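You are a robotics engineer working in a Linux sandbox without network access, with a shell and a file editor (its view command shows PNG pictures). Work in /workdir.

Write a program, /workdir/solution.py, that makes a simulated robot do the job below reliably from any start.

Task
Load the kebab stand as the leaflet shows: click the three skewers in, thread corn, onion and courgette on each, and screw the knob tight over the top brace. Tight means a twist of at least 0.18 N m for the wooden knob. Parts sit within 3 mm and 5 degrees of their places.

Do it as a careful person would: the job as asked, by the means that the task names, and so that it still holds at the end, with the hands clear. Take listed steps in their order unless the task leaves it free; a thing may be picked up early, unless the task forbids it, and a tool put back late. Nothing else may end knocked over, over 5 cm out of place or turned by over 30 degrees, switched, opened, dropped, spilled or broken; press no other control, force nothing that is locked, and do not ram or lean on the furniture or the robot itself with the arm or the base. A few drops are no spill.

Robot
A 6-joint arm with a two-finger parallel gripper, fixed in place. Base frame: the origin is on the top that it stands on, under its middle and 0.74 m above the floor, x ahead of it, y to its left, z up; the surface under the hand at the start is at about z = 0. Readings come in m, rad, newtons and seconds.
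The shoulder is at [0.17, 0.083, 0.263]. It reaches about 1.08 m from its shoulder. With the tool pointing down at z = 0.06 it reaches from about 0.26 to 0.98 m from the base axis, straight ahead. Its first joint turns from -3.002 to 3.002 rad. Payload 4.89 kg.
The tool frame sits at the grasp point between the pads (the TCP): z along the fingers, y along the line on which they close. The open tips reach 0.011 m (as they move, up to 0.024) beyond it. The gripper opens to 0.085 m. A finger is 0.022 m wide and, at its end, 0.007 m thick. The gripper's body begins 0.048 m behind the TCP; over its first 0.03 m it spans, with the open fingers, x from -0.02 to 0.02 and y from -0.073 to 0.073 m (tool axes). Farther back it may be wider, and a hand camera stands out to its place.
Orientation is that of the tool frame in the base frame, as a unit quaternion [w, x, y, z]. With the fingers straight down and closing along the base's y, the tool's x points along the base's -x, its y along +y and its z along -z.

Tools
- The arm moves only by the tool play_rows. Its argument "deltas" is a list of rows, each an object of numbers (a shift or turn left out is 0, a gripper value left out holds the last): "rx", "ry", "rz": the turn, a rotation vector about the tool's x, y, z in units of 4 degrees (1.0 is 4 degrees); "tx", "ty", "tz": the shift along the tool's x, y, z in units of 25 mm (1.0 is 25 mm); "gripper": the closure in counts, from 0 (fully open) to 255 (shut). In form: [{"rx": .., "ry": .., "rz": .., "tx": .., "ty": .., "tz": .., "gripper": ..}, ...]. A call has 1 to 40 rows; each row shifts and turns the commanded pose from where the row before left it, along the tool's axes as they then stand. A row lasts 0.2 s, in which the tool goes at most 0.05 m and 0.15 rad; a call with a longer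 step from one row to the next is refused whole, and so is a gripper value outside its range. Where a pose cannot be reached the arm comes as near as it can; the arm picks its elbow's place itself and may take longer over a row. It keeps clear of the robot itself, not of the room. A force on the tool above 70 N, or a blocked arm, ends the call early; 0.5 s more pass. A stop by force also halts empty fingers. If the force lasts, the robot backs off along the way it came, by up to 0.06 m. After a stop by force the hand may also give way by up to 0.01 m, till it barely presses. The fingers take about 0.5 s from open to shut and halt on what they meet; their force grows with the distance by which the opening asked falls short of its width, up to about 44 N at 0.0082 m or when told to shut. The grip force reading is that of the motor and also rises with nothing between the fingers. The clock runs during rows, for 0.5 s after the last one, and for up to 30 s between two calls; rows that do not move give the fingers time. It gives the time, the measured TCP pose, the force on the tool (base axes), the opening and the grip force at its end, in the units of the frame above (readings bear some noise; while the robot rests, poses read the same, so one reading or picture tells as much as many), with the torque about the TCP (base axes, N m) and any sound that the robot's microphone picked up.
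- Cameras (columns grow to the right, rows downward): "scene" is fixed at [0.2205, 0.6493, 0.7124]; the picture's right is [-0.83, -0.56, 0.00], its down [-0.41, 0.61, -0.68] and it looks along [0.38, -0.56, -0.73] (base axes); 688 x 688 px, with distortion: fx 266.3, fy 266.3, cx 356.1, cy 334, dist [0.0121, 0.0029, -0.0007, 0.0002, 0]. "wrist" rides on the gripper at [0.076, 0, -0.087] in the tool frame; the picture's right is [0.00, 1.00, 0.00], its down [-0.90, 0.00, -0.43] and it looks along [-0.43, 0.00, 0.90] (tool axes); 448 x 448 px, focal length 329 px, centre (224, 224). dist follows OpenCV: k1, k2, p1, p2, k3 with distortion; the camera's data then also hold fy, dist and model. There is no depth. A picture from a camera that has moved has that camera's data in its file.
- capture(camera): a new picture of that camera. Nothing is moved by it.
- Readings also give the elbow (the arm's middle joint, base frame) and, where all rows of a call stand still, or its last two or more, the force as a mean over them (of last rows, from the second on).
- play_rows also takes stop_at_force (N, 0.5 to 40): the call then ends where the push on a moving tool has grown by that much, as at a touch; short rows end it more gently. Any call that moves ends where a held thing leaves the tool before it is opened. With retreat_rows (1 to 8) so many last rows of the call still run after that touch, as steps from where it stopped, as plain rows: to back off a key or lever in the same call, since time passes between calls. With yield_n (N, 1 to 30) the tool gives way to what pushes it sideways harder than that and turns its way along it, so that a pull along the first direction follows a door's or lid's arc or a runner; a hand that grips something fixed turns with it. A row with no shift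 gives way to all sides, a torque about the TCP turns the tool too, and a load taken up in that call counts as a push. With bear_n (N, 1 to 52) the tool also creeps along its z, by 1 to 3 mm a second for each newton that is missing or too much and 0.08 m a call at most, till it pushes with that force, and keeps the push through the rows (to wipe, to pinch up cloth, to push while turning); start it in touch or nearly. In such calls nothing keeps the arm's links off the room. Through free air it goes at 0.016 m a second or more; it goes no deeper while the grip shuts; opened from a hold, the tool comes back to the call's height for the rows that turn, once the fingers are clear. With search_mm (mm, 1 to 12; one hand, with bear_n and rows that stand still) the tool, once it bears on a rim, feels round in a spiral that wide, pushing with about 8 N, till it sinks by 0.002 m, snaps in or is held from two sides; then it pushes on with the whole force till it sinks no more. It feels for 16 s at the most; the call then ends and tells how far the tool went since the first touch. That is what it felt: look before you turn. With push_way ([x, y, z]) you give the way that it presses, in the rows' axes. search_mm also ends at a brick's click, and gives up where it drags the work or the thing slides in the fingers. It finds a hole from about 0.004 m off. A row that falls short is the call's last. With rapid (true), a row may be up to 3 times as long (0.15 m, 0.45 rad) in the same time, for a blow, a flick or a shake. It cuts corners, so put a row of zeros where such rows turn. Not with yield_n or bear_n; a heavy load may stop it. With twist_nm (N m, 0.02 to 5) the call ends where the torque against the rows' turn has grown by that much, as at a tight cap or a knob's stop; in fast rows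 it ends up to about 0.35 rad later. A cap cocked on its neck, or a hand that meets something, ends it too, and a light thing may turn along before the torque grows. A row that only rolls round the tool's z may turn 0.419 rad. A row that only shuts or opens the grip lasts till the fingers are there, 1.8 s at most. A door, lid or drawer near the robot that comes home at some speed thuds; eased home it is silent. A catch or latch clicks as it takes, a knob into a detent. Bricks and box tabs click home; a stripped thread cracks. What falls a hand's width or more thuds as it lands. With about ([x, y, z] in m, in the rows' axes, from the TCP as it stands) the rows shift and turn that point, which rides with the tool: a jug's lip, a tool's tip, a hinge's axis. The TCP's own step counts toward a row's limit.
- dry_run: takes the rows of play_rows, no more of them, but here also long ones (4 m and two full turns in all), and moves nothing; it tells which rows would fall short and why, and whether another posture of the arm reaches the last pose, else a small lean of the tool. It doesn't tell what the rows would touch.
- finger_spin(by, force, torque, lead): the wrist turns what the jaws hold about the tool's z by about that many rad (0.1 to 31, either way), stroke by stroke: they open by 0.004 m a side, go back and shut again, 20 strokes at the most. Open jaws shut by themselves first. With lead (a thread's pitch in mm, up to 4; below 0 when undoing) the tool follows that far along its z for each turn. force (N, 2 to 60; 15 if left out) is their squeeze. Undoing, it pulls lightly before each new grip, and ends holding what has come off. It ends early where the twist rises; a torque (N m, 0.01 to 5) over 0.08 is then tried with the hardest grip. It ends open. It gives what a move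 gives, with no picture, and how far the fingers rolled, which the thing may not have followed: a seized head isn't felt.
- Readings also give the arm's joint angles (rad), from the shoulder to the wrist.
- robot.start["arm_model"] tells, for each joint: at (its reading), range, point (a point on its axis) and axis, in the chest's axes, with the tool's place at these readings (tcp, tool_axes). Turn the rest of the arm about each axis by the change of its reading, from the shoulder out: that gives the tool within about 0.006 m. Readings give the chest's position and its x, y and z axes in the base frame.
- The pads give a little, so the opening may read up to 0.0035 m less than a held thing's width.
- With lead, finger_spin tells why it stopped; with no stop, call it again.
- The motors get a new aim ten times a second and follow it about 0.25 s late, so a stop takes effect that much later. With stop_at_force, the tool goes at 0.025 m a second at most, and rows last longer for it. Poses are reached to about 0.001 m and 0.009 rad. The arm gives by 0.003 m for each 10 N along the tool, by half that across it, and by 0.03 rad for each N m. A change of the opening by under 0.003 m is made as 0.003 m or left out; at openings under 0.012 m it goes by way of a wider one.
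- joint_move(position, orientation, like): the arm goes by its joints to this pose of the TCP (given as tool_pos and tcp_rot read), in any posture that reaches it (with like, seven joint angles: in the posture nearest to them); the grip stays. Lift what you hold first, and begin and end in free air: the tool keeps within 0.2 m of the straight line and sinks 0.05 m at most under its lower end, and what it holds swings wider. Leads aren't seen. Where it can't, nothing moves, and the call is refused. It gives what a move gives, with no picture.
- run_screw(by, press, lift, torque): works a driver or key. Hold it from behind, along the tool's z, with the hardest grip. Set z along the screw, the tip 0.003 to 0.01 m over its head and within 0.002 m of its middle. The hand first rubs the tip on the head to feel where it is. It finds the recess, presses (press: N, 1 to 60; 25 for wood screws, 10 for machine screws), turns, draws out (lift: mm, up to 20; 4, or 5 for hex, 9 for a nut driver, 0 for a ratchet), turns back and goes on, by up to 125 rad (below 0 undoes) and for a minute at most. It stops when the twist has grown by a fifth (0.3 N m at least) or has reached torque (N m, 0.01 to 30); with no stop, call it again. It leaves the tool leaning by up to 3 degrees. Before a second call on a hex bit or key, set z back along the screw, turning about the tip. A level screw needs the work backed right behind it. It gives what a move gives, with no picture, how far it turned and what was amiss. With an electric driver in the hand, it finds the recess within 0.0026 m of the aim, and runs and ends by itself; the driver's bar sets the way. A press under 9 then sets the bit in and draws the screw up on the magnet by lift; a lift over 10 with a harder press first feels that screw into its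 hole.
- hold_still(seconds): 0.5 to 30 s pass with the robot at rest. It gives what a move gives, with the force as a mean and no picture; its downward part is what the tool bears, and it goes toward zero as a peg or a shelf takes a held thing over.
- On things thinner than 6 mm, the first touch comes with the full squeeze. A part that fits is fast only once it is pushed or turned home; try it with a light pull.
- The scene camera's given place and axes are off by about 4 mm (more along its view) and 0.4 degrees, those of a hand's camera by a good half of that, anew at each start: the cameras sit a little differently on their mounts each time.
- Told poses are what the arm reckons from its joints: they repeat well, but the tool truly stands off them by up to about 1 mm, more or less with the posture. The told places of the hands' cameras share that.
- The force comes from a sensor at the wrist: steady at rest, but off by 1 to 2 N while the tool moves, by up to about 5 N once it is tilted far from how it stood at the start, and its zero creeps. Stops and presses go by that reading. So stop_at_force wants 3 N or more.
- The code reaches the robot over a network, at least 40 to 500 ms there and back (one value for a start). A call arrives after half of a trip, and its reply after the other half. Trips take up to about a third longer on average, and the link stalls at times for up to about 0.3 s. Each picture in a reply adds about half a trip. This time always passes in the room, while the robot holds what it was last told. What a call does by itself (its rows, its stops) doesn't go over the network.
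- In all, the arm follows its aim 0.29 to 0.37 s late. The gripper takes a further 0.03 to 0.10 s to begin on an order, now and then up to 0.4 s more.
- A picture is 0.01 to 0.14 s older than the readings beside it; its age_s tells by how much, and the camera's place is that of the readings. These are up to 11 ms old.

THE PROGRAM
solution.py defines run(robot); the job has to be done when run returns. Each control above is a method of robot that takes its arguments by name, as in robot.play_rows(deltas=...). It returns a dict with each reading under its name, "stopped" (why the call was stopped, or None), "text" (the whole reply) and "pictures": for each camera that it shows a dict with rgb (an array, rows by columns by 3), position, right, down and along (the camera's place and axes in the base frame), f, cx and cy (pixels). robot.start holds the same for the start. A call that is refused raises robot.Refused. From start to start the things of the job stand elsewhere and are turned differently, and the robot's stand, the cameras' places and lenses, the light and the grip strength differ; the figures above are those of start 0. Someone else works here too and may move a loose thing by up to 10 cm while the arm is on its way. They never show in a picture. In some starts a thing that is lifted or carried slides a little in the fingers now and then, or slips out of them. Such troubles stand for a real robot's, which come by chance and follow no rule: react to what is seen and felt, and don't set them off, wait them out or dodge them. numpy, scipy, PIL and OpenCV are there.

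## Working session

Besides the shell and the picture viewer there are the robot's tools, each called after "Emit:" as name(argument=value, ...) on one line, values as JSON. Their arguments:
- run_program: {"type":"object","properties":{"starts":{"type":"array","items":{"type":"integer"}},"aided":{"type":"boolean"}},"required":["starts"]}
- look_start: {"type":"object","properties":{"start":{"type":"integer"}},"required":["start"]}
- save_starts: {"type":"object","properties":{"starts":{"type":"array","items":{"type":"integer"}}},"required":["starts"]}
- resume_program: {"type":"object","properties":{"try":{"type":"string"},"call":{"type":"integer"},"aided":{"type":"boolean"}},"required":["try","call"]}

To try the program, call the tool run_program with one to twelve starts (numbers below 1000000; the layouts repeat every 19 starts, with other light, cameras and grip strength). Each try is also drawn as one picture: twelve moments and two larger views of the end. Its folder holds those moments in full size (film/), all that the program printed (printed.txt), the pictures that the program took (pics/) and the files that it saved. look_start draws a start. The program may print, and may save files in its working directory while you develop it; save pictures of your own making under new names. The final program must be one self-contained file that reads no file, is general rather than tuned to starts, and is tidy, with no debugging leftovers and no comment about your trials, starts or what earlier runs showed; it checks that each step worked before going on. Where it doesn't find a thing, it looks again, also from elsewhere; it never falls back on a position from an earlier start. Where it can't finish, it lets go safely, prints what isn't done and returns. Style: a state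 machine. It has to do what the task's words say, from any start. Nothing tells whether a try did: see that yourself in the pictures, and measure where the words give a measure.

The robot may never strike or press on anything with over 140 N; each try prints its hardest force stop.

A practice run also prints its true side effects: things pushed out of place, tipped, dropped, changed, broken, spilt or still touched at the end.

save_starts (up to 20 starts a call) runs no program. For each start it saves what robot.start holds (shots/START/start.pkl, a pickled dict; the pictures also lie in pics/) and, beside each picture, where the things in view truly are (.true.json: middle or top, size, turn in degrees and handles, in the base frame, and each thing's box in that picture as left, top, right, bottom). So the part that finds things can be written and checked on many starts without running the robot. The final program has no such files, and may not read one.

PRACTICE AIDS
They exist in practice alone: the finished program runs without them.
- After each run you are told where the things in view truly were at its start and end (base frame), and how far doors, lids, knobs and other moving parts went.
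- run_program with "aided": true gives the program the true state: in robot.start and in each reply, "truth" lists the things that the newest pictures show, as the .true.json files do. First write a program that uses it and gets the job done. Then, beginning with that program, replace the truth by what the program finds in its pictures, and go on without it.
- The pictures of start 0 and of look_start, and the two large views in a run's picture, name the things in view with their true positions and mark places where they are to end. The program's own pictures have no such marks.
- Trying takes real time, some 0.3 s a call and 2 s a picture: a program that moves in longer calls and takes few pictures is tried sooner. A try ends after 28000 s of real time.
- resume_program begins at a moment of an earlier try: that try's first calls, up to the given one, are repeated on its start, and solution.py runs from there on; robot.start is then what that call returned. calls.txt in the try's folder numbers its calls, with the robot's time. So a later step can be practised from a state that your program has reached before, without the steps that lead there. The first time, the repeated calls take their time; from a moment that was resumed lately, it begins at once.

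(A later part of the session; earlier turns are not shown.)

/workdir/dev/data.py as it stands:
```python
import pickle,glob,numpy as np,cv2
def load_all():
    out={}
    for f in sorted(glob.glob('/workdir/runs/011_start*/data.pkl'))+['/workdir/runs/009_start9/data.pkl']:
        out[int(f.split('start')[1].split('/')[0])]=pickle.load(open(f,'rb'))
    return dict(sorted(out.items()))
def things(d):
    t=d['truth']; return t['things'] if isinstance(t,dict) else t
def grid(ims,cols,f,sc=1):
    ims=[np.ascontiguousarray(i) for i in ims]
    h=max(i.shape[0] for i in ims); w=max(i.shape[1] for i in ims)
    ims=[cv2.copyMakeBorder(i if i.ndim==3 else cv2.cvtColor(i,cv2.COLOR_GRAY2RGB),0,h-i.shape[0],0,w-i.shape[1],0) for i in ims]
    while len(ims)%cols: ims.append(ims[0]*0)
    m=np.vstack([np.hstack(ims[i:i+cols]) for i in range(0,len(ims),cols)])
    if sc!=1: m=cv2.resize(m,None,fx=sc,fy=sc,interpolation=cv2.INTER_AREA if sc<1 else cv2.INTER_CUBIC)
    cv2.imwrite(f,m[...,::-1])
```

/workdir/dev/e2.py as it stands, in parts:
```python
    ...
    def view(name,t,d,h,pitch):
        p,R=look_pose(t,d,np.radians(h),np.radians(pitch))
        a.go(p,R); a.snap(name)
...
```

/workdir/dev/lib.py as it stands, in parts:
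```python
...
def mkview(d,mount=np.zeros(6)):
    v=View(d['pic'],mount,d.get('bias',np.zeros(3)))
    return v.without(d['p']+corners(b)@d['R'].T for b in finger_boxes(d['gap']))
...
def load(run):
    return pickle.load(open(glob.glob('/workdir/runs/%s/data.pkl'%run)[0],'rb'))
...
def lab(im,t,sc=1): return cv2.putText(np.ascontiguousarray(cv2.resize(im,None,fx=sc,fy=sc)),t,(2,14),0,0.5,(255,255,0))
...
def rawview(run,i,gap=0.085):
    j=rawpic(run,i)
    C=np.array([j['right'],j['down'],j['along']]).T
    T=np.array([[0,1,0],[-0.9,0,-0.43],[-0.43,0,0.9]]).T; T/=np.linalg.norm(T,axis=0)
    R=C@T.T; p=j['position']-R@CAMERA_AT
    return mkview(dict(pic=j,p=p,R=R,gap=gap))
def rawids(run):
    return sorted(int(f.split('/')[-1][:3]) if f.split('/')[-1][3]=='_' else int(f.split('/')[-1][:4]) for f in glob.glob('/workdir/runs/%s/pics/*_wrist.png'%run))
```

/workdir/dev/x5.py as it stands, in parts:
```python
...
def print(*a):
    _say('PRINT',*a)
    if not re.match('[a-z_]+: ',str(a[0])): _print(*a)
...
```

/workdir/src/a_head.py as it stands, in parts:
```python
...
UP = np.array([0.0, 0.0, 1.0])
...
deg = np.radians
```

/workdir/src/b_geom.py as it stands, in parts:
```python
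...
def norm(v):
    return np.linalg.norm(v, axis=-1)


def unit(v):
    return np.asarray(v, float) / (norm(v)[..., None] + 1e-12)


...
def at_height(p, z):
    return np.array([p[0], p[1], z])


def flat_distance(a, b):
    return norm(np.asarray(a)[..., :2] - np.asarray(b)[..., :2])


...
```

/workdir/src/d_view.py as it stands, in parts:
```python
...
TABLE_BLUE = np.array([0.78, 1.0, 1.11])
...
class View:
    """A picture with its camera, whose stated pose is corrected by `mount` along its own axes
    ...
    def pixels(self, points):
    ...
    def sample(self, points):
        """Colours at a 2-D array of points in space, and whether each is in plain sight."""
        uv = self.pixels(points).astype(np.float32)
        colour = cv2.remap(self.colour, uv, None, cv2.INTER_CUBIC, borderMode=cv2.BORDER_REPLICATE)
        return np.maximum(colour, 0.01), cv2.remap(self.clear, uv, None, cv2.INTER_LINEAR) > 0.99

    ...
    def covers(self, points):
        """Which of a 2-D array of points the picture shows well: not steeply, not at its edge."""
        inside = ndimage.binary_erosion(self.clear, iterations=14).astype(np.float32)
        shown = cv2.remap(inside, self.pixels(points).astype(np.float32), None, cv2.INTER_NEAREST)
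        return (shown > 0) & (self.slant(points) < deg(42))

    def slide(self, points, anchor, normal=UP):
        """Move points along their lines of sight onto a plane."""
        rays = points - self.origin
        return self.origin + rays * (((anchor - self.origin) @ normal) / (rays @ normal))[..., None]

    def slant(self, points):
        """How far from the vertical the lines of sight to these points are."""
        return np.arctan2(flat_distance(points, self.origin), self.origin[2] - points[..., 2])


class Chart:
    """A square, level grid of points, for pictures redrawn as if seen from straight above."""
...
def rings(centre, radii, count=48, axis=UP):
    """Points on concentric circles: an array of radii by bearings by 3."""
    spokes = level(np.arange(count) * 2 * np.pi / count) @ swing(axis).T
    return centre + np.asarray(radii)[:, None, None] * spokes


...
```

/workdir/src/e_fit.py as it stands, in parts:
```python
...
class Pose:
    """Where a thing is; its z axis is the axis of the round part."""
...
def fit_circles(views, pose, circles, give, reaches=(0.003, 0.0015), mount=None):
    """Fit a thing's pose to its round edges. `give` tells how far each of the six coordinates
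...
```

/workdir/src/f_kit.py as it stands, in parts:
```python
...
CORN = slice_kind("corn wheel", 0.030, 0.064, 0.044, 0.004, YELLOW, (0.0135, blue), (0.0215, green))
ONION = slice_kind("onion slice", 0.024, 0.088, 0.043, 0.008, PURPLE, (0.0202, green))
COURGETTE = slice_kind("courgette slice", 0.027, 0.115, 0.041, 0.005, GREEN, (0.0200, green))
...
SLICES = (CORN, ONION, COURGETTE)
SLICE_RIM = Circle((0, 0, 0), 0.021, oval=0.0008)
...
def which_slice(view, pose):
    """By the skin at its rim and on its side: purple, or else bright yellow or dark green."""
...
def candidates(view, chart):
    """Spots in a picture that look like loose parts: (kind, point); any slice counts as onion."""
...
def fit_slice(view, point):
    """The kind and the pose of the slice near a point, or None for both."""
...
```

View /workdir/dev/v.png

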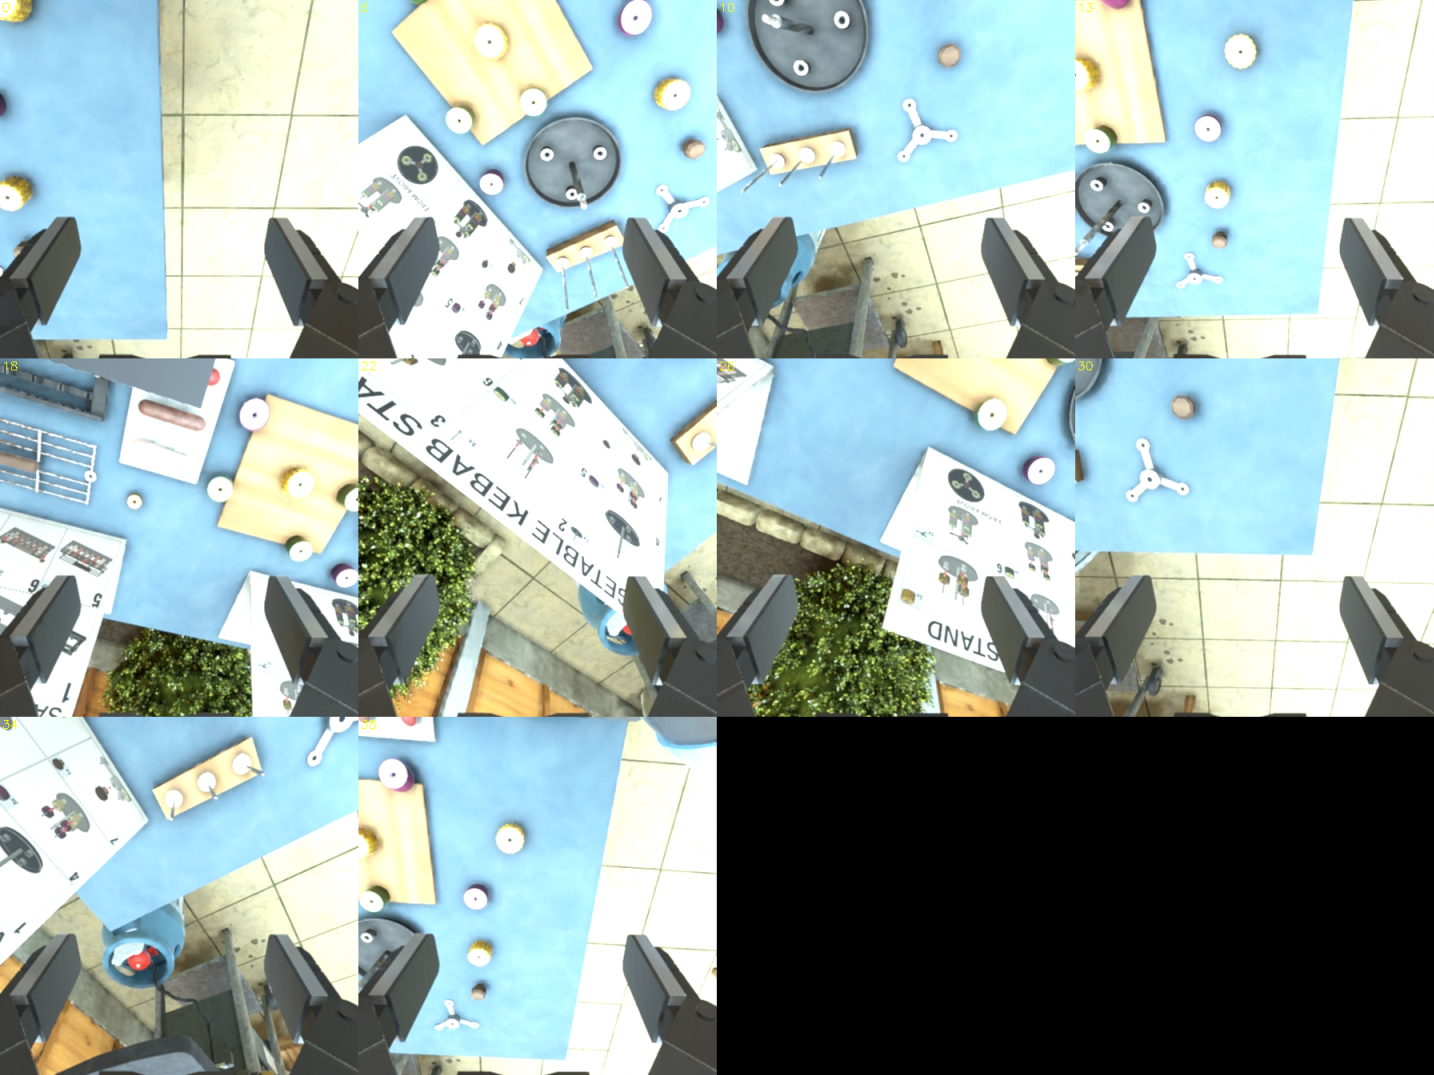

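```bash
cd /workdir && cat > dev/t2.py <<'EOF'
exec(open('/workdir/dev/lib.py').read())
run='057_start85'
ids=rawids(run)
T=[(CORN,[0.343,-0.275,0.038]),(CORN,[0.32,-0.026,0.03]),(CORN,[0.563,-0.083,0.03]),(ONION,[0.237,-0.2,0.03]),(ONION,[0.525,-0.42,0.024]),(ONION,[0.434,-0.087,0.024]),(COURGETTE,[0.226,-0.32,0.031]),(COURGETTE,[0.447,-0.272,0.035]),(COURGETTE,[0.403,-0.387,0.035])]
ims=[]
for i in ids[:14]+ids[28:46]:
    v=rawview(run,i)
    for kind,p in T:
        p=np.array(p)
        if not v.covers(p[None,None])[0,0]: continue
        ch=Chart(at_height(v.slide(p,0.027*UP),0.027),0.06,0.0015)
        c=[(k.name[:3],(q-p).round(3)[:2]) for k,q in candidates(v,ch) if flat_distance(q,p)<0.02]
        pt=v.slide(p,0.027*UP)
        cc=[q for k,q in candidates(v,ch) if flat_distance(q,p)<0.02 and k is ONION]
        if cc: pt=cc[0]
        rim = fit_circles([v], Pose(pt), [SLICE_RIM], [0.003, 0.003, 0, 0.1, 0.1, 0], (0.0035,))
        w=which_slice(v,rim.pose)
        k,pose=fit_slice(v,pt)
        sup=[fit_circles([v],Pose(v.slide(rim.pose.origin,p)),e,[0.003,0.003,0,0.1,0.1,0],(0.0035,0.0012)) for e in kind.edges]
        print(i,kind.name[:4],'d%.2f'%norm(p-v.origin),[x[0] for x in c],'rim',rim.support.round(2),w and w.name[:4],pose is not None,[(f.support.round(2),f.radii.round(4)) for f in sup])
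        if kind is CORN and len(ims)<24:
            u,w_=v.pixels(p).astype(int); im=cv2.copyMakeBorder(v.picture['rgb'],40,40,40,40,0)[w_:w_+80,u:u+80]
            ims.append(lab(im,str(i),2.5))
grid(ims,6,'/workdir/dev/v.png',1)
EOF
python3 dev/t2.py | cut -c1-170 | head -90
```

```text
6 corn d0.42 ['top', 'oni'] rim [1.] None False [(array([0.]), array([0.0135])), (array([1.]), array([0.0202]))]
6 corn d0.48 ['top', 'oni'] rim [0.92] None False [(array([0.]), array([0.0135])), (array([0.91]), array([0.0216]))]
6 onio d0.49 ['top', 'oni'] rim [1.] onio True [(array([1.]), array([0.0209]))]
6 onio d0.46 ['top', 'oni'] rim [0.89] onio True [(array([0.89]), array([0.0209]))]
6 cour d0.43 ['top', 'oni'] rim [1.] None False [(array([1.]), array([0.0205]))]
6 cour d0.45 ['top', 'oni'] rim [1.] None False [(array([1.]), array([0.0205]))]
13 corn d0.43 ['top', 'oni'] rim [0.84] onio True [(array([0.2]), array([0.0139])), (array([0.84]), array([0.0216]))]
13 corn d0.50 ['top', 'oni'] rim [0.92] onio True [(array([0.]), array([0.0135])), (array([0.91]), array([0.0216]))]
13 onio d0.45 ['top', 'oni'] rim [1.] onio True [(array([1.]), array([0.0209]))]
13 cour d0.51 ['top', 'oni'] rim [1.] None False [(array([1.]), array([0.0202]))]
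18 corn d0.47 ['top', 'oni', 'ske'] rim [0.98] None False [(array([0.]), array([0.0135])), (array([0.98]), array([0.0208]))]
18 onio d0.44 ['top', 'oni'] rim [1.] onio True [(array([1.]), array([0.0207]))]
18 cour d0.45 ['top', 'oni'] rim [1.] cour True [(array([1.]), array([0.0205]))]
18 cour d0.53 ['top', 'oni'] rim [1.] cour True [(array([1.]), array([0.0202]))]
26 onio d0.50 ['top', 'oni'] rim [1.] onio True [(array([1.]), array([0.0207]))]
26 cour d0.44 ['top', 'oni'] rim [1.] cour True [(array([1.]), array([0.0203]))]
38 corn d0.44 ['top', 'oni'] rim [0.94] None False [(array([0.]), array([0.0135])), (array([0.91]), array([0.0215]))]
38 corn d0.56 ['top', 'oni'] rim [0.88] None False [(array([0.]), array([0.0135])), (array([0.91]), array([0.0214]))]
38 onio d0.47 ['top', 'oni'] rim [1.] onio True [(array([1.]), array([0.0202]))]
38 onio d0.49 ['top', 'oni'] rim [1.] onio True [(array([1.]), array([0.0208]))]
38 cour d0.56 ['top', 'oni'] rim [0.89] cour True [(array([0.89]), array([0.0201]))]
42 onio d0.47 ['top', 'oni'] rim [1.] onio True [(array([0.92]), array([0.0214]))]
42 cour d0.49 ['top', 'oni'] rim [1.] cour True [(array([1.]), array([0.0208]))]
50 corn d0.46 ['top', 'oni'] rim [0.98] None False [(array([0.]), array([0.0135])), (array([0.94]), array([0.0212]))]
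50 onio d0.48 ['top', 'oni'] rim [1.] onio True [(array([1.]), array([0.0206]))]
50 cour d0.42 ['top', 'oni'] rim [0.93] cour True [(array([0.9]), array([0.0201]))]
50 cour d0.46 ['top', 'oni'] rim [0.98] cour True [(array([0.98]), array([0.0201]))]
54 onio d0.34 ['top', 'oni'] rim [1.] onio True [(array([1.]), array([0.0204]))]
54 cour d0.32 ['top', 'oni'] rim [1.] cour True [(array([1.]), array([0.0196]))]
57 onio d0.32 ['top', 'oni'] rim [1.] onio True [(array([1.]), array([0.0203]))]
156 onio d0.20 [] rim [1.] onio True [(array([1.]), array([0.0203]))]
156 cour d0.17 ['top', 'oni'] rim [1.] cour True [(array([1.]), array([0.0197]))]
163 corn d0.35 ['top', 'oni'] rim [0.78] None False [(array([0.]), array([0.0135])), (array([0.82]), array([0.0207]))]
167 onio d0.32 ['top', 'oni'] rim [1.] onio True [(array([1.]), array([0.0203]))]
172 corn d0.35 ['top', 'oni'] rim [1.] onio True [(array([0.]), array([0.0135])), (array([1.]), array([0.0207]))]
172 corn d0.39 ['top', 'oni'] rim [0.94] onio True [(array([0.]), array([0.0135])), (array([0.83]), array([0.0215]))]
172 onio d0.35 ['top', 'oni'] rim [1.] onio True [(array([1.]), array([0.0207]))]
172 cour d0.36 ['top', 'oni'] rim [1.] None False [(array([0.98]), array([0.0204]))]
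172 cour d0.40 ['top', 'oni'] rim [1.] None False [(array([1.]), array([0.0201]))]
176 onio d0.38 ['top', 'oni'] rim [1.] onio True [(array([1.]), array([0.0205]))]
179 corn d0.38 ['top', 'oni', 'ske'] rim [1.] None False [(array([0.]), array([0.0135])), (array([1.]), array([0.0207]))]
179 onio d0.34 ['top', 'oni'] rim [1.] onio True [(array([1.]), array([0.0203]))]
179 cour d0.36 ['top', 'oni'] rim [1.] cour True [(array([1.]), array([0.0201]))]
179 cour d0.44 ['top', 'oni', 'ske'] rim [1.] cour True [(array([1.]), array([0.0202]))]
179 cour d0.44 ['top', 'oni'] rim [0.96] cour True [(array([0.93]), array([0.0201]))]
182 cour d0.37 ['top', 'oni'] rim [1.] cour True [(array([1.]), array([0.0201]))]
186 corn d0.34 ['top', 'oni'] rim [0.94] None False [(array([0.]), array([0.0135])), (array([0.98]), array([0.0209]))]
186 onio d0.39 ['top', 'oni'] rim [1.] onio True [(array([1.]), array([0.0206]))]
189 corn d0.36 ['top', 'oni'] rim [0.95] onio True [(array([0.]), array([0.0135])), (array([0.91]), array([0.0211]))]
202 cour d0.37 ['top', 'oni'] rim [0.96] cour True [(array([0.96]), array([0.0201]))]
215 onio d0.45 ['top', 'oni'] rim [1.] onio True [(array([1.]), array([0.0209]))]
215 cour d0.41 ['top', 'oni'] rim [0.88] cour True [(array([0.93]), array([0.0207]))]
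225 cour d0.38 ['top', 'oni'] rim [1.] cour True [(array([1.]), array([0.0205]))]
228 onio d0.39 ['top', 'oni'] rim [1.] onio True [(array([1.]), array([0.0206]))]
228 cour d0.33 ['top', 'oni'] rim [1.] cour True [(array([0.95]), array([0.0201]))]
228 cour d0.36 ['top', 'oni'] rim [1.] cour True [(array([0.98]), array([0.0202]))]
```

View /workdir/dev/v.png

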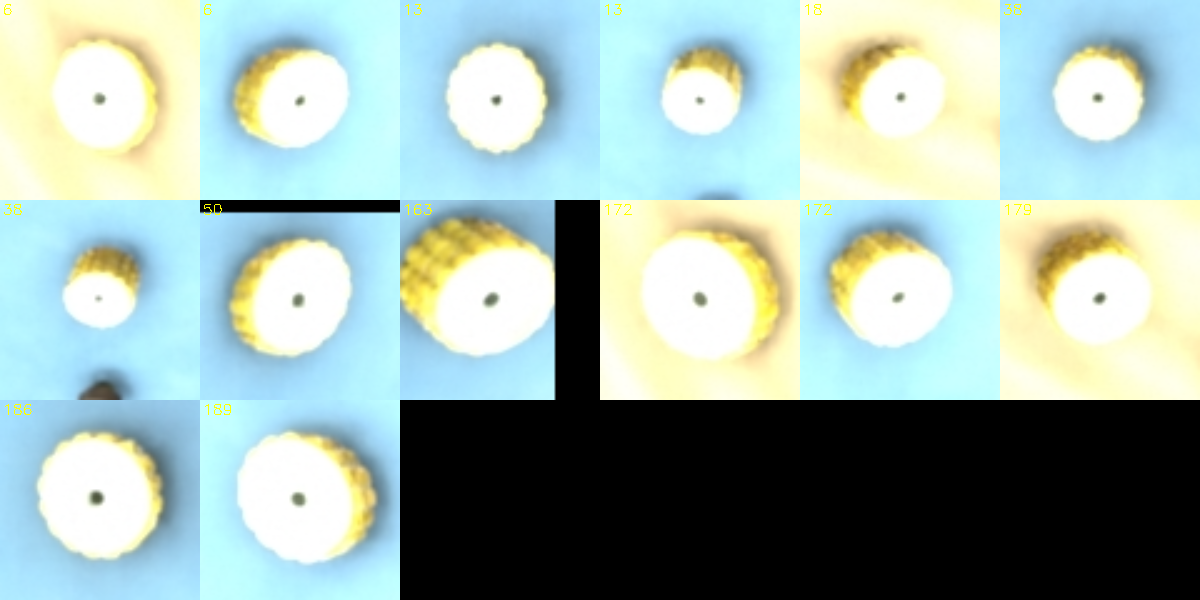

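```bash
cd /workdir && sed -n 286,452p src/h_job*; grep -n "which_slice\|fit_slice\|find_parts" src/*
```

```text
    def rank_grasps(self, part, options, way_up):
        def fumbled(p, R):
            return sum(norm(p - q) < 0.02 and np.trace(R.T @ S) > 2.8 for q, S in self.fumbles)

        options = [(cost + 3 * fumbled(p, R), p, R) for cost, p, R in options]
        return self.world.pilot(without=part).rank(options, part.kind.width + 0.018, HOVER * way_up)

    def grasps(self, part):
        """Ways to grip a part that stands, best first: (cost, p, R)."""
        outward = self.world.outward(part.pose.origin)
        options = [(abs(lean) / deg(25) + 0.5 * (lean != 0) + 0.1 * abs(wrap(heading - outward)),
                    *pinch(part.kind, part.pose, heading, lean))
                   for heading, lean in itertools.product(HEADINGS, LEANS)]
        yield from itertools.takewhile(lambda option: option[0] < AWKWARD,
                                       self.rank_grasps(part, options, part.pose.axis))
        yield from self.awkward_grasps(part)

    def awkward_grasps(self, part):
        """Ways to grip a part that has fallen or is hemmed in; best are those that let the hand
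        bring it upright."""
        kind, options = part.kind, []
        floor = lowest_point(kind, part.pose.origin, part.pose.axis)
        fingers = np.vstack([corners(box) for box in finger_boxes(kind.width)])
        overturned = part.pose.changed(np.r_[-kind.depth * UP, np.pi, 0, 0])
        for pose, heading, lean, cant in itertools.product(
                [part.pose] + [overturned] * (kind in SLICES), HEADINGS, deg(np.arange(-180, 180, 10)),
                [0] if kind is SKEWER else deg([0, -12, 12, -24, 24])):
            p, R = pinch(kind, pose, bearing(pose.axis) + heading, lean, cant)
            slope = np.arccos(np.clip(-R[2, 2], -1, 1))
            if slope < deg(67) and abs(R[2, 1]) < 0.5:
                lift = max(0, floor + 0.002 - (p + fingers @ R.T)[:, 2].min())
                cost = (5 * (abs(lean) > deg(61)) + 1.5 * (lean < deg(-5)) if kind is SKEWER
                        else min(ways_down(kind, lean))[0])
                cost += 0.7 * slope ** 2 + 0.5 * min(lean ** 2, 1) + 3 * abs(R[2, 1]) + 10 * abs(cant)
                options.append((AWKWARD + cost + lift / 0.015, p + lift * UP, R))
        return self.rank_grasps(part, options, UP)

    def sight_part(self, view):
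        """Find the wanted part in a picture, wherever it has got to."""
        old = self.part
        found = [part for part in self.world.note_parts(view, old.pose.origin, 0.15)
                 if part.kind is old.kind]
        if not found and old.kind is BRACE and old in self.world.parts:
            found = [old] * bool(fit_part([view], BRACE, old.pose, 0.003, 0.05))
        if not found:
            return False
        self.part = min(found, key=lambda part: flat_distance(part.pose.origin, old.pose.origin))
        if flat_distance(self.part.pose.origin, old.pose.origin) > 0.015:
            self.sightings = []
        self.sightings.append((view, self.part.pose))
        return True

    def locate(self):
        """Look down on the part, and from elsewhere if it does not show."""
        world, centre = self.world, self.part.pose.origin
        _, _, R = next(self.grasps(self.part), (0, 0, attitude(world.outward(centre))))
        self.sightings = []
        for swerve, height, side in ((0, 0.20, 0.05), (0.8, 0.28, -0.06), (-0.8, 0.28, 0.06)):
            if self.sight_part(world.look(viewpoints(centre, heading_of(R) + swerve, height, deg(5), side))):
                return State.APPROACH
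            if self.part not in world.parts:
                break
        return self.think_again()

    def think_again(self):
        """The part does not show as expected: it has gone, or else it no longer stands."""
        if self.part in self.world.parts and self.part.kind.shades:
            return State.EXAMINE
        self.world.parts = [part for part in self.world.parts if part is not self.part]
        raise Setback(f"the {self.part.kind.name} is not where it was")

    def approach(self):
        """Hover over the part in line with the grasp, and measure it from there."""
        arm, world, kind = self.arm, self.world, self.part.kind
        arm.jaws(kind.width + 0.018)
        if len(self.sightings) < 2 and kind in SLICES:
            self.part.pose = Pose(self.part.pose.origin)
        for _ in range(4):
            planned = self.part.pose
            p, R = world.pilot().reach(self.grasps(self.part), HOVER * planned.axis)
            if not self.sight_part(world.capture()):
                return self.think_again()
            if len(self.sightings) < 2:
                return State.LOCATE
            pose = measure_part(*zip(*self.sightings), kind)
            if not pose or pose.origin[2] > kind.top + 0.03:
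                return self.think_again()
            self.part.pose = pose
            change = swing(pose.axis) @ swing(planned.axis).T
            self.grasp_pose = pose.origin + change @ (p - planned.origin), change @ R
            if (norm(pose.origin - planned.origin) < 0.012 and norm(pose.axis - planned.axis) < deg(4)
                    and arm.can_follow([self.grasp_pose])):
                return State.GRASP
        raise Setback(f"the {kind.name} does not keep still")

    def examine(self):
        """Measure a fallen part from three sides, and bring the hand over it."""
        world, part, kind = self.world, self.part, self.part.kind
        self.arm.jaws(kind.width + 0.018)
        centre, sightings = np.mean(part.surface(), 0), []
        for heading, slant in world.vantages(centre, 0.5 * np.sin(self.effort - 1)):
            view = world.look(viewpoints(centre, heading, 0.17, slant))
            world.note_stand(view, centre, 0.2)
            view, pose = world.spot_stray(view, centre, 0.11, kind, but=part)
            if pose:
                sightings.append((view, pose))
                centre = np.mean(surface(pose, kind.body), 0)
        pose = measure_stray(*zip(*sightings), kind) if len(sightings) > 1 else None
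        if not pose:
            world.parts.remove(part)
            world.doubted.append(part)
            raise Setback(f"a close look did not show the {kind.name}")
        part.pose, part.stray = pose, True
        _say("stray", _truth_of(part))
        self.grasp_pose = world.pilot().reach(self.awkward_grasps(part), HOVER * UP)
        return State.GRASP

    def look_round(self):
        """The part seems hemmed in: see from more sides how much room there is."""
        world, centre = self.world, self.part.pose.origin
        for swerve in deg([-100, -55, 55, 100]) + 0.5 * np.sin(self.effort - 1):
            with contextlib.suppress(NoWay):
                world.room.carve(world.look(viewpoints(centre, world.outward(centre) + swerve, 0.36, deg(30))))
        return State.CHOOSE

    def grasp(self):
        """Feel down to the part, grip it and lift it."""
        arm, world, part = self.arm, self.world, self.part
        kind, way_up = part.kind, UP if part.stray else part.pose.axis
        p, R = self.grasp_pose
        self.fumbles.append((p, R))
        arm.line(p + (0.060 if kind is SKEWER else 0.045) * way_up, R)
        if arm.feel(p, 7):
            if norm(arm.position - p) > 0.01:
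                raise Setback(f"the fingers met something on the way to the {kind.name}")
            arm.line(arm.p + 0.003 * way_up)
        self.squeeze(kind)
        self.fumbles.pop()
        pose = part.pose.seen_from(arm.position, arm.axes)
        if kind in SLICES and pose.axis[2] > 0:
            pose = pose.changed(np.r_[-kind.depth * UP, np.pi, 0, 0])
        pose.origin[1] = 0
        world.held = Part(kind, pose, part.stray)
        world.parts.remove(part)
        self.misses = 0
        if part.stray:
            self.try_weight()
        arm.line(arm.p + 0.04 * way_up, step=0.012)
        askew = np.arccos(np.clip(-pose.axis[2], -1, 1))
        if kind is SKEWER:
            return State.CARRY if askew < deg(65) else State.SET_DOWN
        square = askew < deg(3 if kind is KNOB else 31) and abs(pose.axis[1]) < 0.05
        return State.CARRY if square and not part.stray else State.SET_DOWN

    def squeeze(self, kind):
        """Close the fingers on a part; on food, gently."""
        self.arm.jaws(kind.width - (0.006 if kind in SLICES else 0.009))
        if not self.arm.holds(kind.width):
            raise Setback(f"the fingers closed to {self.arm.gap:.4f} m on the {kind.name}")

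    def try_weight(self):
        """Raise the held part a little, and let go of it if the stand comes along."""
        arm = self.arm
        arm.line(arm.p + 0.008 * UP, step=0.004, rest=3)
        if arm.force[2] < -7:
            arm.line(arm.p - 0.008 * UP, step=0.004)
src/f_kit.py:128:def which_slice(view, pose):
src/f_kit.py:181:def fit_slice(view, point):
src/f_kit.py:184:    kind = rim.support[0] > 0.55 and which_slice(view, rim.pose)
src/f_kit.py:208:def find_parts(view, chart):
src/f_kit.py:218:            kind, pose = fit_slice(view, point)
src/f_kit.py:309:                and (kind not in SLICES or which_slice(view, fit.pose) is kind)):
src/h_job.py:70:        found = find_parts(view, Chart(at_height(centre, 0.027), half, 0.0015))
```

```bash
cd /workdir && ls runs | sed 's/_start.*//' | uniq -c | tr '\n' ';'; echo; ls runs/*/data.pkl | sed 's/_start.*//' | uniq -c | tr '\n' ';'; echo; ls dev; cat dev/tail.py; df -h . | tail -1; nproc
```

```text
      1 002;      1 003;      1 004;      1 005;      1 006;      1 007;      1 008;      2 009;      1 010;     10 011;      2 012;      2 013;      2 014;      2 015;      1 016;      2 017;      1 018;      1 019;      1 020;      1 021;      4 022;      4 023;      6 024;      4 025;      9 027;      1 028;      1 029;      4 030;      4 031;      4 032;     10 033;      4 034;      1 035;     10 036;      2 037;     10 044;     10 045;     10 046;      9 047;      1 048;      1 049;      1 050;      1 051;      1 052;      1 053;      1 054;      1 055;      1 056;     10 057;
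      1 runs/009;     10 runs/011;      2 runs/012;      2 runs/013;      2 runs/014;      2 runs/015;      2 runs/017;      1 runs/019;      4 runs/022;      4 runs/023;      6 runs/024;      4 runs/025;      9 runs/027;      1 runs/028;      1 runs/029;      4 runs/031;      4 runs/032;     10 runs/033;      4 runs/034;      1 runs/035;      2 runs/037;     10 runs/044;     10 runs/045;      1 runs/054;      1 runs/055;      1 runs/056;
_n.py
_res.py
base.py
brace17.pkl
build.sh
c1.py
corn1.py
crop.py
data.py
det.py
e1.py
e2.py
e3.py
e4.py
e5.py
e6.py
ed.py
es.py
ev.py
ev2.py
ev3.py
final_036.py
final_045.py
final_046.py
final_057.py
geo.py
l.png
lib.py
light.py
miss.py
mont.py
mounts.pkl
pics.py
probe.py
probe2.py
probe3.py
raw.py
res.sh
room.py
s.png
smoke.py
snaplib.py
sum.py
t.py
t1.py
t2.py
t3.py
t4.py
t5.py
t6.py
t7.py
t9.py
t_br.py
t_br2.py
t_br3.py
t_br4.py
t_br5.py
t_br6.py
t_held.py
t_lie.py
tail.py
v.png
v0.png
w.png
x1.py
x2.py
x3.py
x4.py
x5.py
x6.py
x7.py

# ---- development logging (not part of the final program)
import pickle as _pk, time as _tm, traceback as _tb
_LOG=[]; _J=[None]; _S=['']
def _say(*a): _F.write(" ".join(map(str,a))+"\n"); _F.flush()
def _truth_of(part):
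    K=part.kind; nm={'skewer':'steel skewer','knob':'wooden knob'}.get(K.name,K.name); c=part.pose.point([0,0,0.0455 if K is SKEWER else -K.depth/2])
    T=[t for d in _LOG[-3:] for t in d['truth'] or [] if t['name']==nm][::-1]
    if not T: return '%s at %s tilt %.0f'%(nm,c.round(3).tolist(),np.degrees(part.pose.tilt))
    t=min(T,key=lambda t:norm(t['centre']-c)); return '%s at %s d=%s tilt %.0f/%d'%(nm,t['centre'],np.round(1e3*(c-t['centre']),1).tolist(),np.degrees(part.pose.tilt),t['tilt'])
class _Proxy:
    def __init__(s,r): s._r=r; s.start=r.start; s.Refused=r.Refused; s.n=0; s.moved=0
    def __getattr__(s,k):
        f=getattr(s._r,k)
        def g(**kw):
            j=_J[0]
            if s.moved: _F.write('      err %s\n'%np.round(1e3*(j.arm.position-j.arm.p),1).tolist()) if norm(j.arm.position-j.arm.p)>0.0008 else 0
            s.moved=k not in('capture','dry_run')
            r=f(**kw); s.n+=1
            if k=='capture':
                a=j.arm; w=j.world
                _LOG.append(dict(n=s.n,tag=_S[0],pic=dict(r['pictures']['wrist']),p=a.position,R=a.axes,gap=a.gap,truth=r.get('truth'),mount=w.mount.copy(),bias=w.bias.copy(),
                   held=w.held and (w.held.kind.name,w.held.pose.origin,w.held.pose.axes),stand=w.stand and (w.stand.pose.origin,w.stand.pose.axes,[(k.name,p) for k,p in w.stand.loads])))
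                x=''
                if w.held and r.get('truth'):
                    nm={'skewer':'steel skewer','knob':'wooden knob'}.get(w.held.kind.name,w.held.kind.name); K=w.held.kind
                    c=w.carried().point([0,0,0.0455 if K is SKEWER else -K.depth/2]); T=[t for t in r['truth'] if t['name']==nm]
                    if T:
                        t=min(T,key=lambda t:norm(t['centre']-c)); x='HELD %s d=%s dtilt=%.0f'%(nm,np.round(1e3*(t['centre']-c),1).tolist(),t['tilt']-np.degrees(w.carried().tilt))
                _say('  #%d pic %d'%(s.n,len(_LOG)-1),x)
            elif k=='dry_run':
                if 'fall short' in r['text']: _say('  #%d dry: %s'%(s.n,r['text'][:170].replace('\n',' ')))
            else:
                _say('  #%d %s n=%d %s t=%.0f p=%s F=%s T=%s gap=%.4f/%.0f %s %s'%(s.n,k[:5],len(kw.get('deltas',[])),{a:b for a,b in kw.items() if a not in('deltas','position','orientation','like')} or '',r['t'],r['tool_pos'],np.round(r['ft_force'],1).tolist(),np.round(r['ft_torque'],2).tolist(),r['finger_gap'],r['finger_force'],r.get('heard') or '',(r['stopped'] or '').replace('the force on the tool changed by as much as was asked','FORCE')[:110].split('; the commanded')[0]))
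                for ln in r['text'].splitlines():
                    if re.search('short|reach|felt|rolled|stroke',ln): _say('     >',ln[:300])
            return r
        return g
import io as _io, zlib as _zl
def _snap(j,name):
    G={id(v):k for k,v in globals().items() if isinstance(v,(type,Kind)) or callable(v) and getattr(v,'__module__',None)==run.__module__}
    class P(_pk.Pickler):
        def persistent_id(s,o):
            if isinstance(o,_Proxy): return '_proxy'
            return G.get(id(o))
    b=_io.BytesIO(); keep=j.sightings; j.sightings=[]
    P(b).dump((name,j)); j.sightings=keep
    open('snap_%d_%s.z'%(j.arm.robot.n,name),'wb').write(_zl.compress(b.getvalue(),1))
def _unsnap(f,proxy):
    class U(_pk.Unpickler):
        def persistent_load(s,k): return proxy if k=='_proxy' else globals()[k]
    return U(_io.BytesIO(_zl.decompress(open(f,'rb').read()))).load()
def _wrap(name):
    f=getattr(Job,name)
    def g(self):
        _S[0]=name; _say(name.upper(),'cpu=%.0f'%_tm.process_time(),self.part and (self.part.kind.name,self.part.pose.origin.round(4).tolist(),round(np.degrees(self.part.pose.tilt),1)))
        if name in('choose','examine','carry','plug_in','set_down','thread_on','seat_brace','screw_on','tighten','verify','inspect','recover','finish'): _snap(self,name)
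        try: return f(self)
        except Setback as e: _say('  SETBACK',e); raise
    setattr(Job,name,g)
for _s in State:
    if _s is not State.DONE: _wrap(_s.name.lower())
def run(robot):
    global _F
    _F=open('log.txt','w'); px=_Proxy(robot); first=State.SURVEY
    if '_RESUME' in globals():
        name,j=_unsnap(_RESUME,px); first=State[name.upper()]; px.n=int(_RESUME.split('snap_')[1].split('_')[0]); _J[0]=j
        px.start=dict(px.start,pictures=_pk.load(open('/workdir/shots/0/start.pkl','rb'))['pictures'])
        for a,b in((j,Job(px)),(j.world,World(j.arm))):
            for k,v in b.__dict__.items(): a.__dict__.setdefault(k,v)
    else: j=_J[0]=Job(px)
    try:
        if '_prepare' in globals(): _prepare(j)
        else: j.run(first)
    except Exception: print(_tb.format_exc()[-1500:])
    _say('END cpu=%.0f'%_tm.process_time(),'mount',j.world.mount.round(4),j.world.bias.round(4))
    w=j.world; print('loads',w.stand and len(w.stand.loads))
    _pk.dump(dict(log=_LOG,room=w.room.surface(),parts=[(p.kind.name,p.pose.origin) for p in w.parts],table=w.room.table,seen=w.room.seen),open('data.pkl','wb'))
/dev/vda        252G   13G   69G  16% /
2
```

```bash
cd /workdir && ls shots | wc -l; cat dev/light.py | head -20; cat > dev/t3.py <<'EOF'
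exec(open('/workdir/dev/lib.py').read())
rows={}
def tab(rgb):
    s=cv2.GaussianBlur(rgb.astype(np.float32),(0,0),1.5); r,g,b=np.moveaxis(s,-1,0)
    m=(b > 1.17 * r) & (g > 1.12 * r) & (b > 0.93 * g) & (g > 0.6 * np.median(g))
    return np.median(s[m],0) if m.mean()>0.01 else np.zeros(3)
for d in glob.glob('/workdir/runs/*_start*')+glob.glob('/workdir/shots/*'):
    n=int(d.split('/')[-1].split('start')[-1])
    f=glob.glob(d+'/pics/000_wrist.png')+glob.glob(d+'/pics/*wrist.png')
    if not f or n in rows: continue
    sc=glob.glob(d+'/pics/*scene.png')
    rows[n]=(tab(cv2.imread(f[0])[...,::-1]),tab(cv2.imread(sc[0])[...,::-1]) if sc else np.zeros(3),d)
L=sorted(rows.items(),key=lambda x:x[1][0][1]); print(len(L))
for n,(w,s,d) in L[:12]+L[-22:]: print(n,w.round(),s.round(),d[9:])
EOF
python3 dev/t3.py
```

```text
145
exec(open('/workdir/dev/lib.py').read())
R=[];I={}
for st in range(200,320):
    s=pickle.load(open('/workdir/shots/%d/start.pkl'%st,'rb')); v=View(s['pictures']['wrist']); I[st]=v.rgb.astype(np.uint8)
    tab=np.median(v.rgb/(v.colour+1e-6),(0,1))*TABLE_BLUE
    g=v.rgb[...,1]; m=is_table(cv2.blur(v.colour,(9,9))+.01); noise=np.median(abs(g-cv2.GaussianBlur(g,(0,0),2))[m])/tab[1]*100
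    a=abs(cv2.Laplacian(cv2.GaussianBlur(g,(0,0),0.7),-1)); b=abs(cv2.Laplacian(cv2.GaussianBlur(g,(0,0),2),-1))
    sv=View(s['pictures']['scene']); room=Room(sv,np.array([0.17,0.08,0.26]))
    R.append([st,tab[1],tab[0]/tab[1],tab[2]/tab[1],noise,np.percentile(a,99.5)/np.percentile(b,99.5),(v.rgb.max(-1)>250).mean()*100,room.table.sum()/1e4,np.percentile(light(v.colour),95)])
R=np.array(R); names='bright r/g b/g noise sharp sat area p95'.split()
pick=[]
for k,n in enumerate(names,1):
    o=np.argsort(R[:,k]); print(n,[(int(R[i,0]),round(float(R[i,k]),2)) for i in np.r_[o[:3],o[60],o[-3:]]]); pick+=[(n,int(R[o[0],0])),(n,int(R[o[-1],0]))]
grid([lab(I[s],'%s %d'%(n,s)) for n,s in pick],6,'/workdir/dev/v.png',0.5)
206
236 [19. 28. 33.] [109. 140. 158.] runs/044_start236
206 [ 74.  93. 104.] [102. 136. 153.] runs/045_start206
3 [ 79. 103. 117.] [ 80. 101. 116.] runs/022_start3
51 [ 82. 106. 121.] [ 91. 121. 140.] runs/034_start51
257 [ 79. 107. 117.] [ 90. 118. 131.] shots/257
33 [ 82. 109. 124.] [ 96. 125. 142.] runs/027_start33
315 [ 88. 111. 117.] [ 75. 100. 111.] shots/315
298 [ 86. 111. 128.] [ 96. 121. 135.] shots/298
288 [ 87. 111. 121.] [107. 127. 134.] shots/288
241 [ 86. 112. 128.] [ 89. 116. 132.] shots/241
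283 [ 88. 113. 124.] [ 92. 123. 138.] shots/283
289 [ 84. 114. 131.] [64. 86. 97.] shots/289
278 [123. 163. 179.] [117. 157. 179.] shots/278
314 [127. 164. 177.] [117. 152. 166.] shots/314
306 [133. 165. 183.] [126. 157. 171.] shots/306
224 [124. 165. 182.] [114. 146. 155.] shots/224
50 [126. 165. 190.] [ 90. 123. 141.] runs/034_start50
247 [134. 168. 175.] [108. 139. 152.] shots/247
258 [126. 169. 188.] [ 81. 112. 127.] runs/045_start258
68 [127. 170. 196.] [ 81. 111. 127.] runs/046_start68
262 [133. 172. 191.] [127. 159. 176.] shots/262
5 [137. 172. 186.] [126. 157. 163.] runs/024_start5
317 [132. 174. 200.] [104. 140. 160.] shots/317
19 [134. 174. 193.] [121. 158. 176.] shots/19
4 [137. 175. 184.] [127. 165. 175.] runs/024_start4
63 [135. 178. 200.] [110. 155. 180.] runs/046_start63
235 [142. 178. 194.] [117. 142. 156.] shots/235
228 [146. 179. 199.] [104. 135. 153.] runs/044_start228
274 [138. 180. 195.] [130. 161. 172.] shots/274
282 [141. 183. 204.] [117. 148. 162.] runs/045_start282
250 [160. 192. 204.] [155. 191. 210.] runs/044_start250
271 [167. 203. 213.] [137. 173. 190.] runs/044_start271
272 [159. 204. 223.] [0. 0. 0.] runs/056_start272
85 [162. 221. 253.] [103. 141. 164.] runs/057_start85
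```

```bash
cd /workdir && cat > dev/mk_slices.py <<'EOF'
exec(open('/workdir/dev/lib.py').read())
K={k.name:k for k in SLICES}
def tab(rgb):
    s=cv2.GaussianBlur(rgb.astype(np.float32),(0,0),1.5); r,g,b=np.moveaxis(s,-1,0)
    m=(b > 1.17 * r) & (g > 1.12 * r) & (b > 0.93 * g) & (g > 0.6 * np.median(g))
    return np.median(s[m],0) if m.mean()>0.01 else None
part=int(sys.argv[1])
runs=sorted(r.split('/')[-2] for p in ('011','027','033','044','045') for r in glob.glob('/workdir/runs/%s_*/data.pkl'%p))[part::2]
out=[]; rng=np.random.default_rng(part)
for run in runs:
    L=load(run)['log']; t0=tab(L[0]['pic']['rgb'])
    for i,d in enumerate(L):
        if not d.get('truth') or rng.random()>0.4 or t0 is None: continue
        for G in (0,rng.choice([195,221,238])):
            if G and t0[1]<80: continue
            e=dict(d); e['pic']=dict(d['pic'])
            if G: e['pic']['rgb']=np.clip(d['pic']['rgb']*(G/t0[1]),0,255).astype(np.uint8)
            v=mkview(e,d.get('mount',np.zeros(6)))
            TT=things(d)
            for t in TT:
                k=K.get(t['name'])
                if not k or t['tilt']>20: continue
                c=np.array(t['centre'])+k.top/2*UP
                if c[2]>0.125: continue
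                if any(o is not t and flat_distance(np.array(o['centre']),c)<0.02 and o['centre'][2]>c[2] for o in TT if o['name'] in K): continue
                if v.slant(c)>deg(48) or v.sample(rings(c,[0.01,0.02],16))[1].mean()<0.7: continue
                on=c[2]>0.055
                p=c if on else v.slide(c,0.027*UP)
                rim=fit_circles([v],Pose(p),[SLICE_RIM],[0.003,0.003,0,0.1*(not on),0.1*(not on),0],(0.0035,))
                if rim.support[0]<0.5: continue
                u,w=v.pixels(c).astype(int); h=int(329*0.045/norm(c-v.origin))+6
                u0,w0=max(u-h,0),max(w-h,0)
                sl=np.s_[w0:w+h,u0:u+h]
                out.append(dict(run=run,i=i,G=G,kind=k.name,on=on,pose=(rim.pose.origin,rim.pose.axes),rgb=e['pic']['rgb'][sl].copy(),clear=v.clear[sl]>0,
                    table=tab(e['pic']['rgb']),origin=v.origin,axes=v.axes,pic=dict(f=e['pic']['f'],cx=e['pic']['cx']-u0,cy=e['pic']['cy']-w0),old=getattr(which_slice(v,rim.pose),'name',None)))
    print(run,len(out),flush=True)
pickle.dump(out,open('/workdir/dev/slices%d.pkl'%part,'wb'))
EOF
export OMP_NUM_THREADS=1 OPENBLAS_NUM_THREADS=1; (timeout 560 python3 dev/mk_slices.py 0 > /tmp/a0 2>&1 &  timeout 560 python3 dev/mk_slices.py 1 > /tmp/a1 2>&1; wait); tail -n 3 /tmp/a0 /tmp/a1
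```

```text
==> /tmp/a0 <==
    L=load(run)['log']; t0=tab(L[0]['pic']['rgb'])
      ~~~~~~~~~^^^^^^^
TypeError: list indices must be integers or slices, not str

==> /tmp/a1 <==
    L=load(run)['log']; t0=tab(L[0]['pic']['rgb'])
      ~~~~~~~~~^^^^^^^
TypeError: list indices must be integers or slices, not str
```

```bash
cd /workdir && sed -i "s/    L=load(run)\['log'\]; t0/    L=load(run); L=L['log'] if isinstance(L,dict) else L; t0/" dev/mk_slices.py; export OMP_NUM_THREADS=1 OPENBLAS_NUM_THREADS=1; (timeout 560 python3 dev/mk_slices.py 0 > /tmp/a0 2>&1 &  timeout 560 python3 dev/mk_slices.py 1 > /tmp/a1 2>&1; wait); tail -n 3 /tmp/a0 /tmp/a1
```

```text
==> /tmp/a0 <==
045_start272 3813
045_start303 3917
045_start316 4017

==> /tmp/a1 <==
045_start271 2972
045_start282 3156
045_start304 3292
```

```bash
cd /workdir && cat > dev/mk85.py <<'EOF'
exec(open('/workdir/dev/mk_slices.py').read().split("part=int")[0])
run='057_start85'; out=[]
T=[(CORN,[0.343,-0.275,0.038]),(CORN,[0.32,-0.026,0.03]),(CORN,[0.563,-0.083,0.03]),(ONION,[0.237,-0.2,0.03]),(ONION,[0.525,-0.42,0.024]),(ONION,[0.434,-0.087,0.024]),(COURGETTE,[0.226,-0.32,0.031]),(COURGETTE,[0.447,-0.272,0.035]),(COURGETTE,[0.403,-0.387,0.035])]
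for i in rawids(run):
    v=rawview(run,i)
    for k,c in T:
        c=np.array(c)
        if v.slant(c)>deg(48) or v.sample(rings(c,[0.01,0.02],16))[1].mean()<0.9: continue
        rim=fit_circles([v],Pose(v.slide(c,0.027*UP)),[SLICE_RIM],[0.005,0.005,0,0.1,0.1,0],(0.006,0.0035))
        if rim.support[0]<0.6: continue
        u,w=v.pixels(c).astype(int); h=int(329*0.045/norm(c-v.origin))+6
        u0,w0=max(u-h,0),max(w-h,0); sl=np.s_[w0:w+h,u0:u+h]; P=v.picture
        out.append(dict(run=run,i=i,G=85,kind=k.name,on=False,pose=(rim.pose.origin,rim.pose.axes),rgb=P['rgb'][sl].copy(),clear=v.clear[sl]>0,
            table=tab(P['rgb']),origin=v.origin,axes=v.axes,pic=dict(f=P['f'],cx=P['cx']-u0,cy=P['cy']-w0),old=getattr(which_slice(v,rim.pose),'name',None)))
pickle.dump(out,open('/workdir/dev/slices2.pkl','wb')); print(len(out))
EOF
python3 dev/mk85.py
cat > dev/sl_lib.py <<'EOF'
exec(open('/workdir/dev/lib.py').read())
import collections
S=[s for k in range(3) for s in pickle.load(open('/workdir/dev/slices%d.pkl'%k,'rb')) if s['table'] is not None]
def sview(s):
    v=View.__new__(View); v.picture=s['pic']; v.origin=s['origin']; v.axes=s['axes']; v.rgb=s['rgb'].astype(np.float32); v.clear=s['clear'].astype(np.float32); v.shades={}
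    table=s['table']; rgb = v.rgb if table[1] > 60 else cv2.GaussianBlur(v.rgb, (0, 0), 0.8)
    v.colour=BAL(rgb,table).astype(np.float32); v.table=table
    return v
def BAL(rgb,table):
    glare = np.clip((rgb.min(-1, keepdims=True) - 205) / 45, 0, 1) * max(table[1] / 160 - 1, 0)
    return rgb * (1 + glare) * TABLE_BLUE / table
def report(res):
    C=collections.defaultdict(collections.Counter)
    for s,r in zip(S,res): C[(s['G'],s['on'],s['kind'][:4])]['ok' if r==s['kind'] else 'none' if r is None else r[:4]]+=1
    for k in sorted(C): print(int(k[0]),'on' if k[1] else '  ',k[2],dict(C[k]))
EOF
cat > dev/t4.py <<'EOF'
exec(open('/workdir/dev/sl_lib.py').read())
report([s['old'] for s in S])
EOF
python3 dev/t4.py
```

```text
267
0    corn {'ok': 791, 'cour': 2, 'none': 2}
0    cour {'ok': 956, 'onio': 2}
0    onio {'ok': 892, 'corn': 1}
0 on corn {'ok': 314}
0 on cour {'ok': 413, 'none': 2, 'corn': 1}
0 on onio {'ok': 314}
85    corn {'none': 56, 'onio': 11, 'ok': 10}
85    cour {'none': 9, 'ok': 97}
85    onio {'ok': 83, 'none': 1}
195    corn {'ok': 247, 'cour': 2}
195    cour {'ok': 311, 'none': 1, 'onio': 1}
195    onio {'ok': 282}
195 on corn {'ok': 101}
195 on cour {'ok': 128, 'corn': 2, 'none': 1}
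195 on onio {'ok': 96}
221    corn {'ok': 230, 'cour': 2, 'none': 40, 'onio': 6}
221    cour {'ok': 329, 'none': 2, 'corn': 2}
221    onio {'ok': 315}
221 on corn {'ok': 116, 'cour': 2, 'none': 1}
221 on cour {'ok': 145, 'none': 5}
221 on onio {'ok': 105}
238    corn {'ok': 125, 'onio': 9, 'none': 109, 'cour': 2}
238    cour {'none': 11, 'ok': 287}
238    onio {'ok': 287}
238 on corn {'ok': 77, 'cour': 2, 'none': 4}
238 on cour {'ok': 120, 'none': 7, 'corn': 1}
238 on onio {'ok': 106}
```

```bash
cd /workdir && cat > dev/t4.py <<'EOF'
exec(open('/workdir/dev/sl_lib.py').read())
def A(view,pose,s,thr=235,rr=0.021):
    points = rings(pose.origin, [0.008, 0.016, rr, 0.021], axis=pose.axis)
    points[3] -= 0.006 * pose.axis
    colour, clear = view.sample(points)
    clear[3] &= np.vecdot(unit(points[2] - pose.origin), unit(view.origin - points[3])) > 0.05
    raw=cv2.remap(view.rgb,view.pixels(points).astype(np.float32),None,cv2.INTER_LINEAR)
    clear&=raw.min(-1)<thr
    (core, flesh), skin = np.median(colour[:2], 1), colour[2:][clear[2:]]
    purple = np.median((skin[:, 0] + skin[:, 2]) / skin[:, 1]) if len(skin)>4 else np.nan
    if not purple < 1.86:
        return ONION if purple > 2 and flesh[2] > 0.87 * flesh[1] else None
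    red, _, blu = (skin / core).T
    return CORN if red.mean() + 0.46 * np.percentile(red - blu, 85) > 0.8 else COURGETTE
V=[sview(s) for s in S]
for thr in (235,210):
    res=[getattr(A(v,Pose(*s['pose']),s,thr),'name',None) for v,s in zip(V,S)]
    print(thr); report(res)
bad=[(s,r) for s,r in zip(S,res) if r!=s['kind']]
rng=np.random.default_rng(0); bad=[bad[i] for i in sorted(rng.permutation(len(bad))[:70])]
grid([lab(cv2.resize(s['rgb'],(130,130)),'%d %s>%s'%(s['G'],s['kind'][:3],(r or 'no')[:3])) for s,r in bad],10,'/workdir/dev/v.png')
EOF
python3 dev/t4.py
```

```text
235
0    corn {'ok': 791, 'cour': 2, 'none': 2}
0    cour {'ok': 956, 'onio': 2}
0    onio {'ok': 892, 'corn': 1}
0 on corn {'ok': 313, 'cour': 1}
0 on cour {'ok': 413, 'none': 2, 'corn': 1}
0 on onio {'ok': 314}
85    corn {'none': 56, 'onio': 10, 'ok': 11}
85    cour {'none': 9, 'ok': 97}
85    onio {'ok': 83, 'none': 1}
195    corn {'ok': 247, 'cour': 2}
195    cour {'ok': 311, 'onio': 2}
195    onio {'ok': 282}
195 on corn {'ok': 101}
195 on cour {'ok': 131}
195 on onio {'ok': 96}
221    corn {'ok': 244, 'cour': 3, 'none': 30, 'onio': 1}
221    cour {'ok': 331, 'none': 2}
221    onio {'ok': 315}
221 on corn {'ok': 115, 'cour': 3, 'none': 1}
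221 on cour {'ok': 149, 'none': 1}
221 on onio {'ok': 105}
238    corn {'ok': 158, 'cour': 3, 'none': 80, 'onio': 4}
238    cour {'none': 9, 'ok': 289}
238    onio {'ok': 287}
238 on corn {'ok': 78, 'cour': 2, 'none': 3}
238 on cour {'ok': 123, 'none': 5}
238 on onio {'ok': 106}
210
0    corn {'ok': 792, 'cour': 2, 'none': 1}
0    cour {'ok': 956, 'onio': 2}
0    onio {'ok': 892, 'corn': 1}
0 on corn {'ok': 312, 'cour': 2}
0 on cour {'ok': 413, 'none': 2, 'corn': 1}
0 on onio {'ok': 314}
85    corn {'none': 9, 'ok': 54, 'cour': 14}
85    cour {'none': 4, 'ok': 102}
85    onio {'ok': 83, 'none': 1}
195    corn {'ok': 247, 'cour': 2}
195    cour {'ok': 312, 'onio': 1}
195    onio {'ok': 282}
195 on corn {'ok': 101}
195 on cour {'ok': 131}
195 on onio {'ok': 96}
221    corn {'ok': 262, 'cour': 12, 'none': 4}
221    cour {'ok': 333}
221    onio {'ok': 314, 'none': 1}
221 on corn {'ok': 111, 'cour': 8}
221 on cour {'ok': 149, 'none': 1}
221 on onio {'ok': 105}
238    corn {'ok': 211, 'cour': 19, 'none': 15}
238    cour {'ok': 297, 'none': 1}
238    onio {'ok': 287}
238 on corn {'ok': 78, 'cour': 5}
238 on cour {'ok': 126, 'none': 2}
238 on onio {'ok': 106}
```

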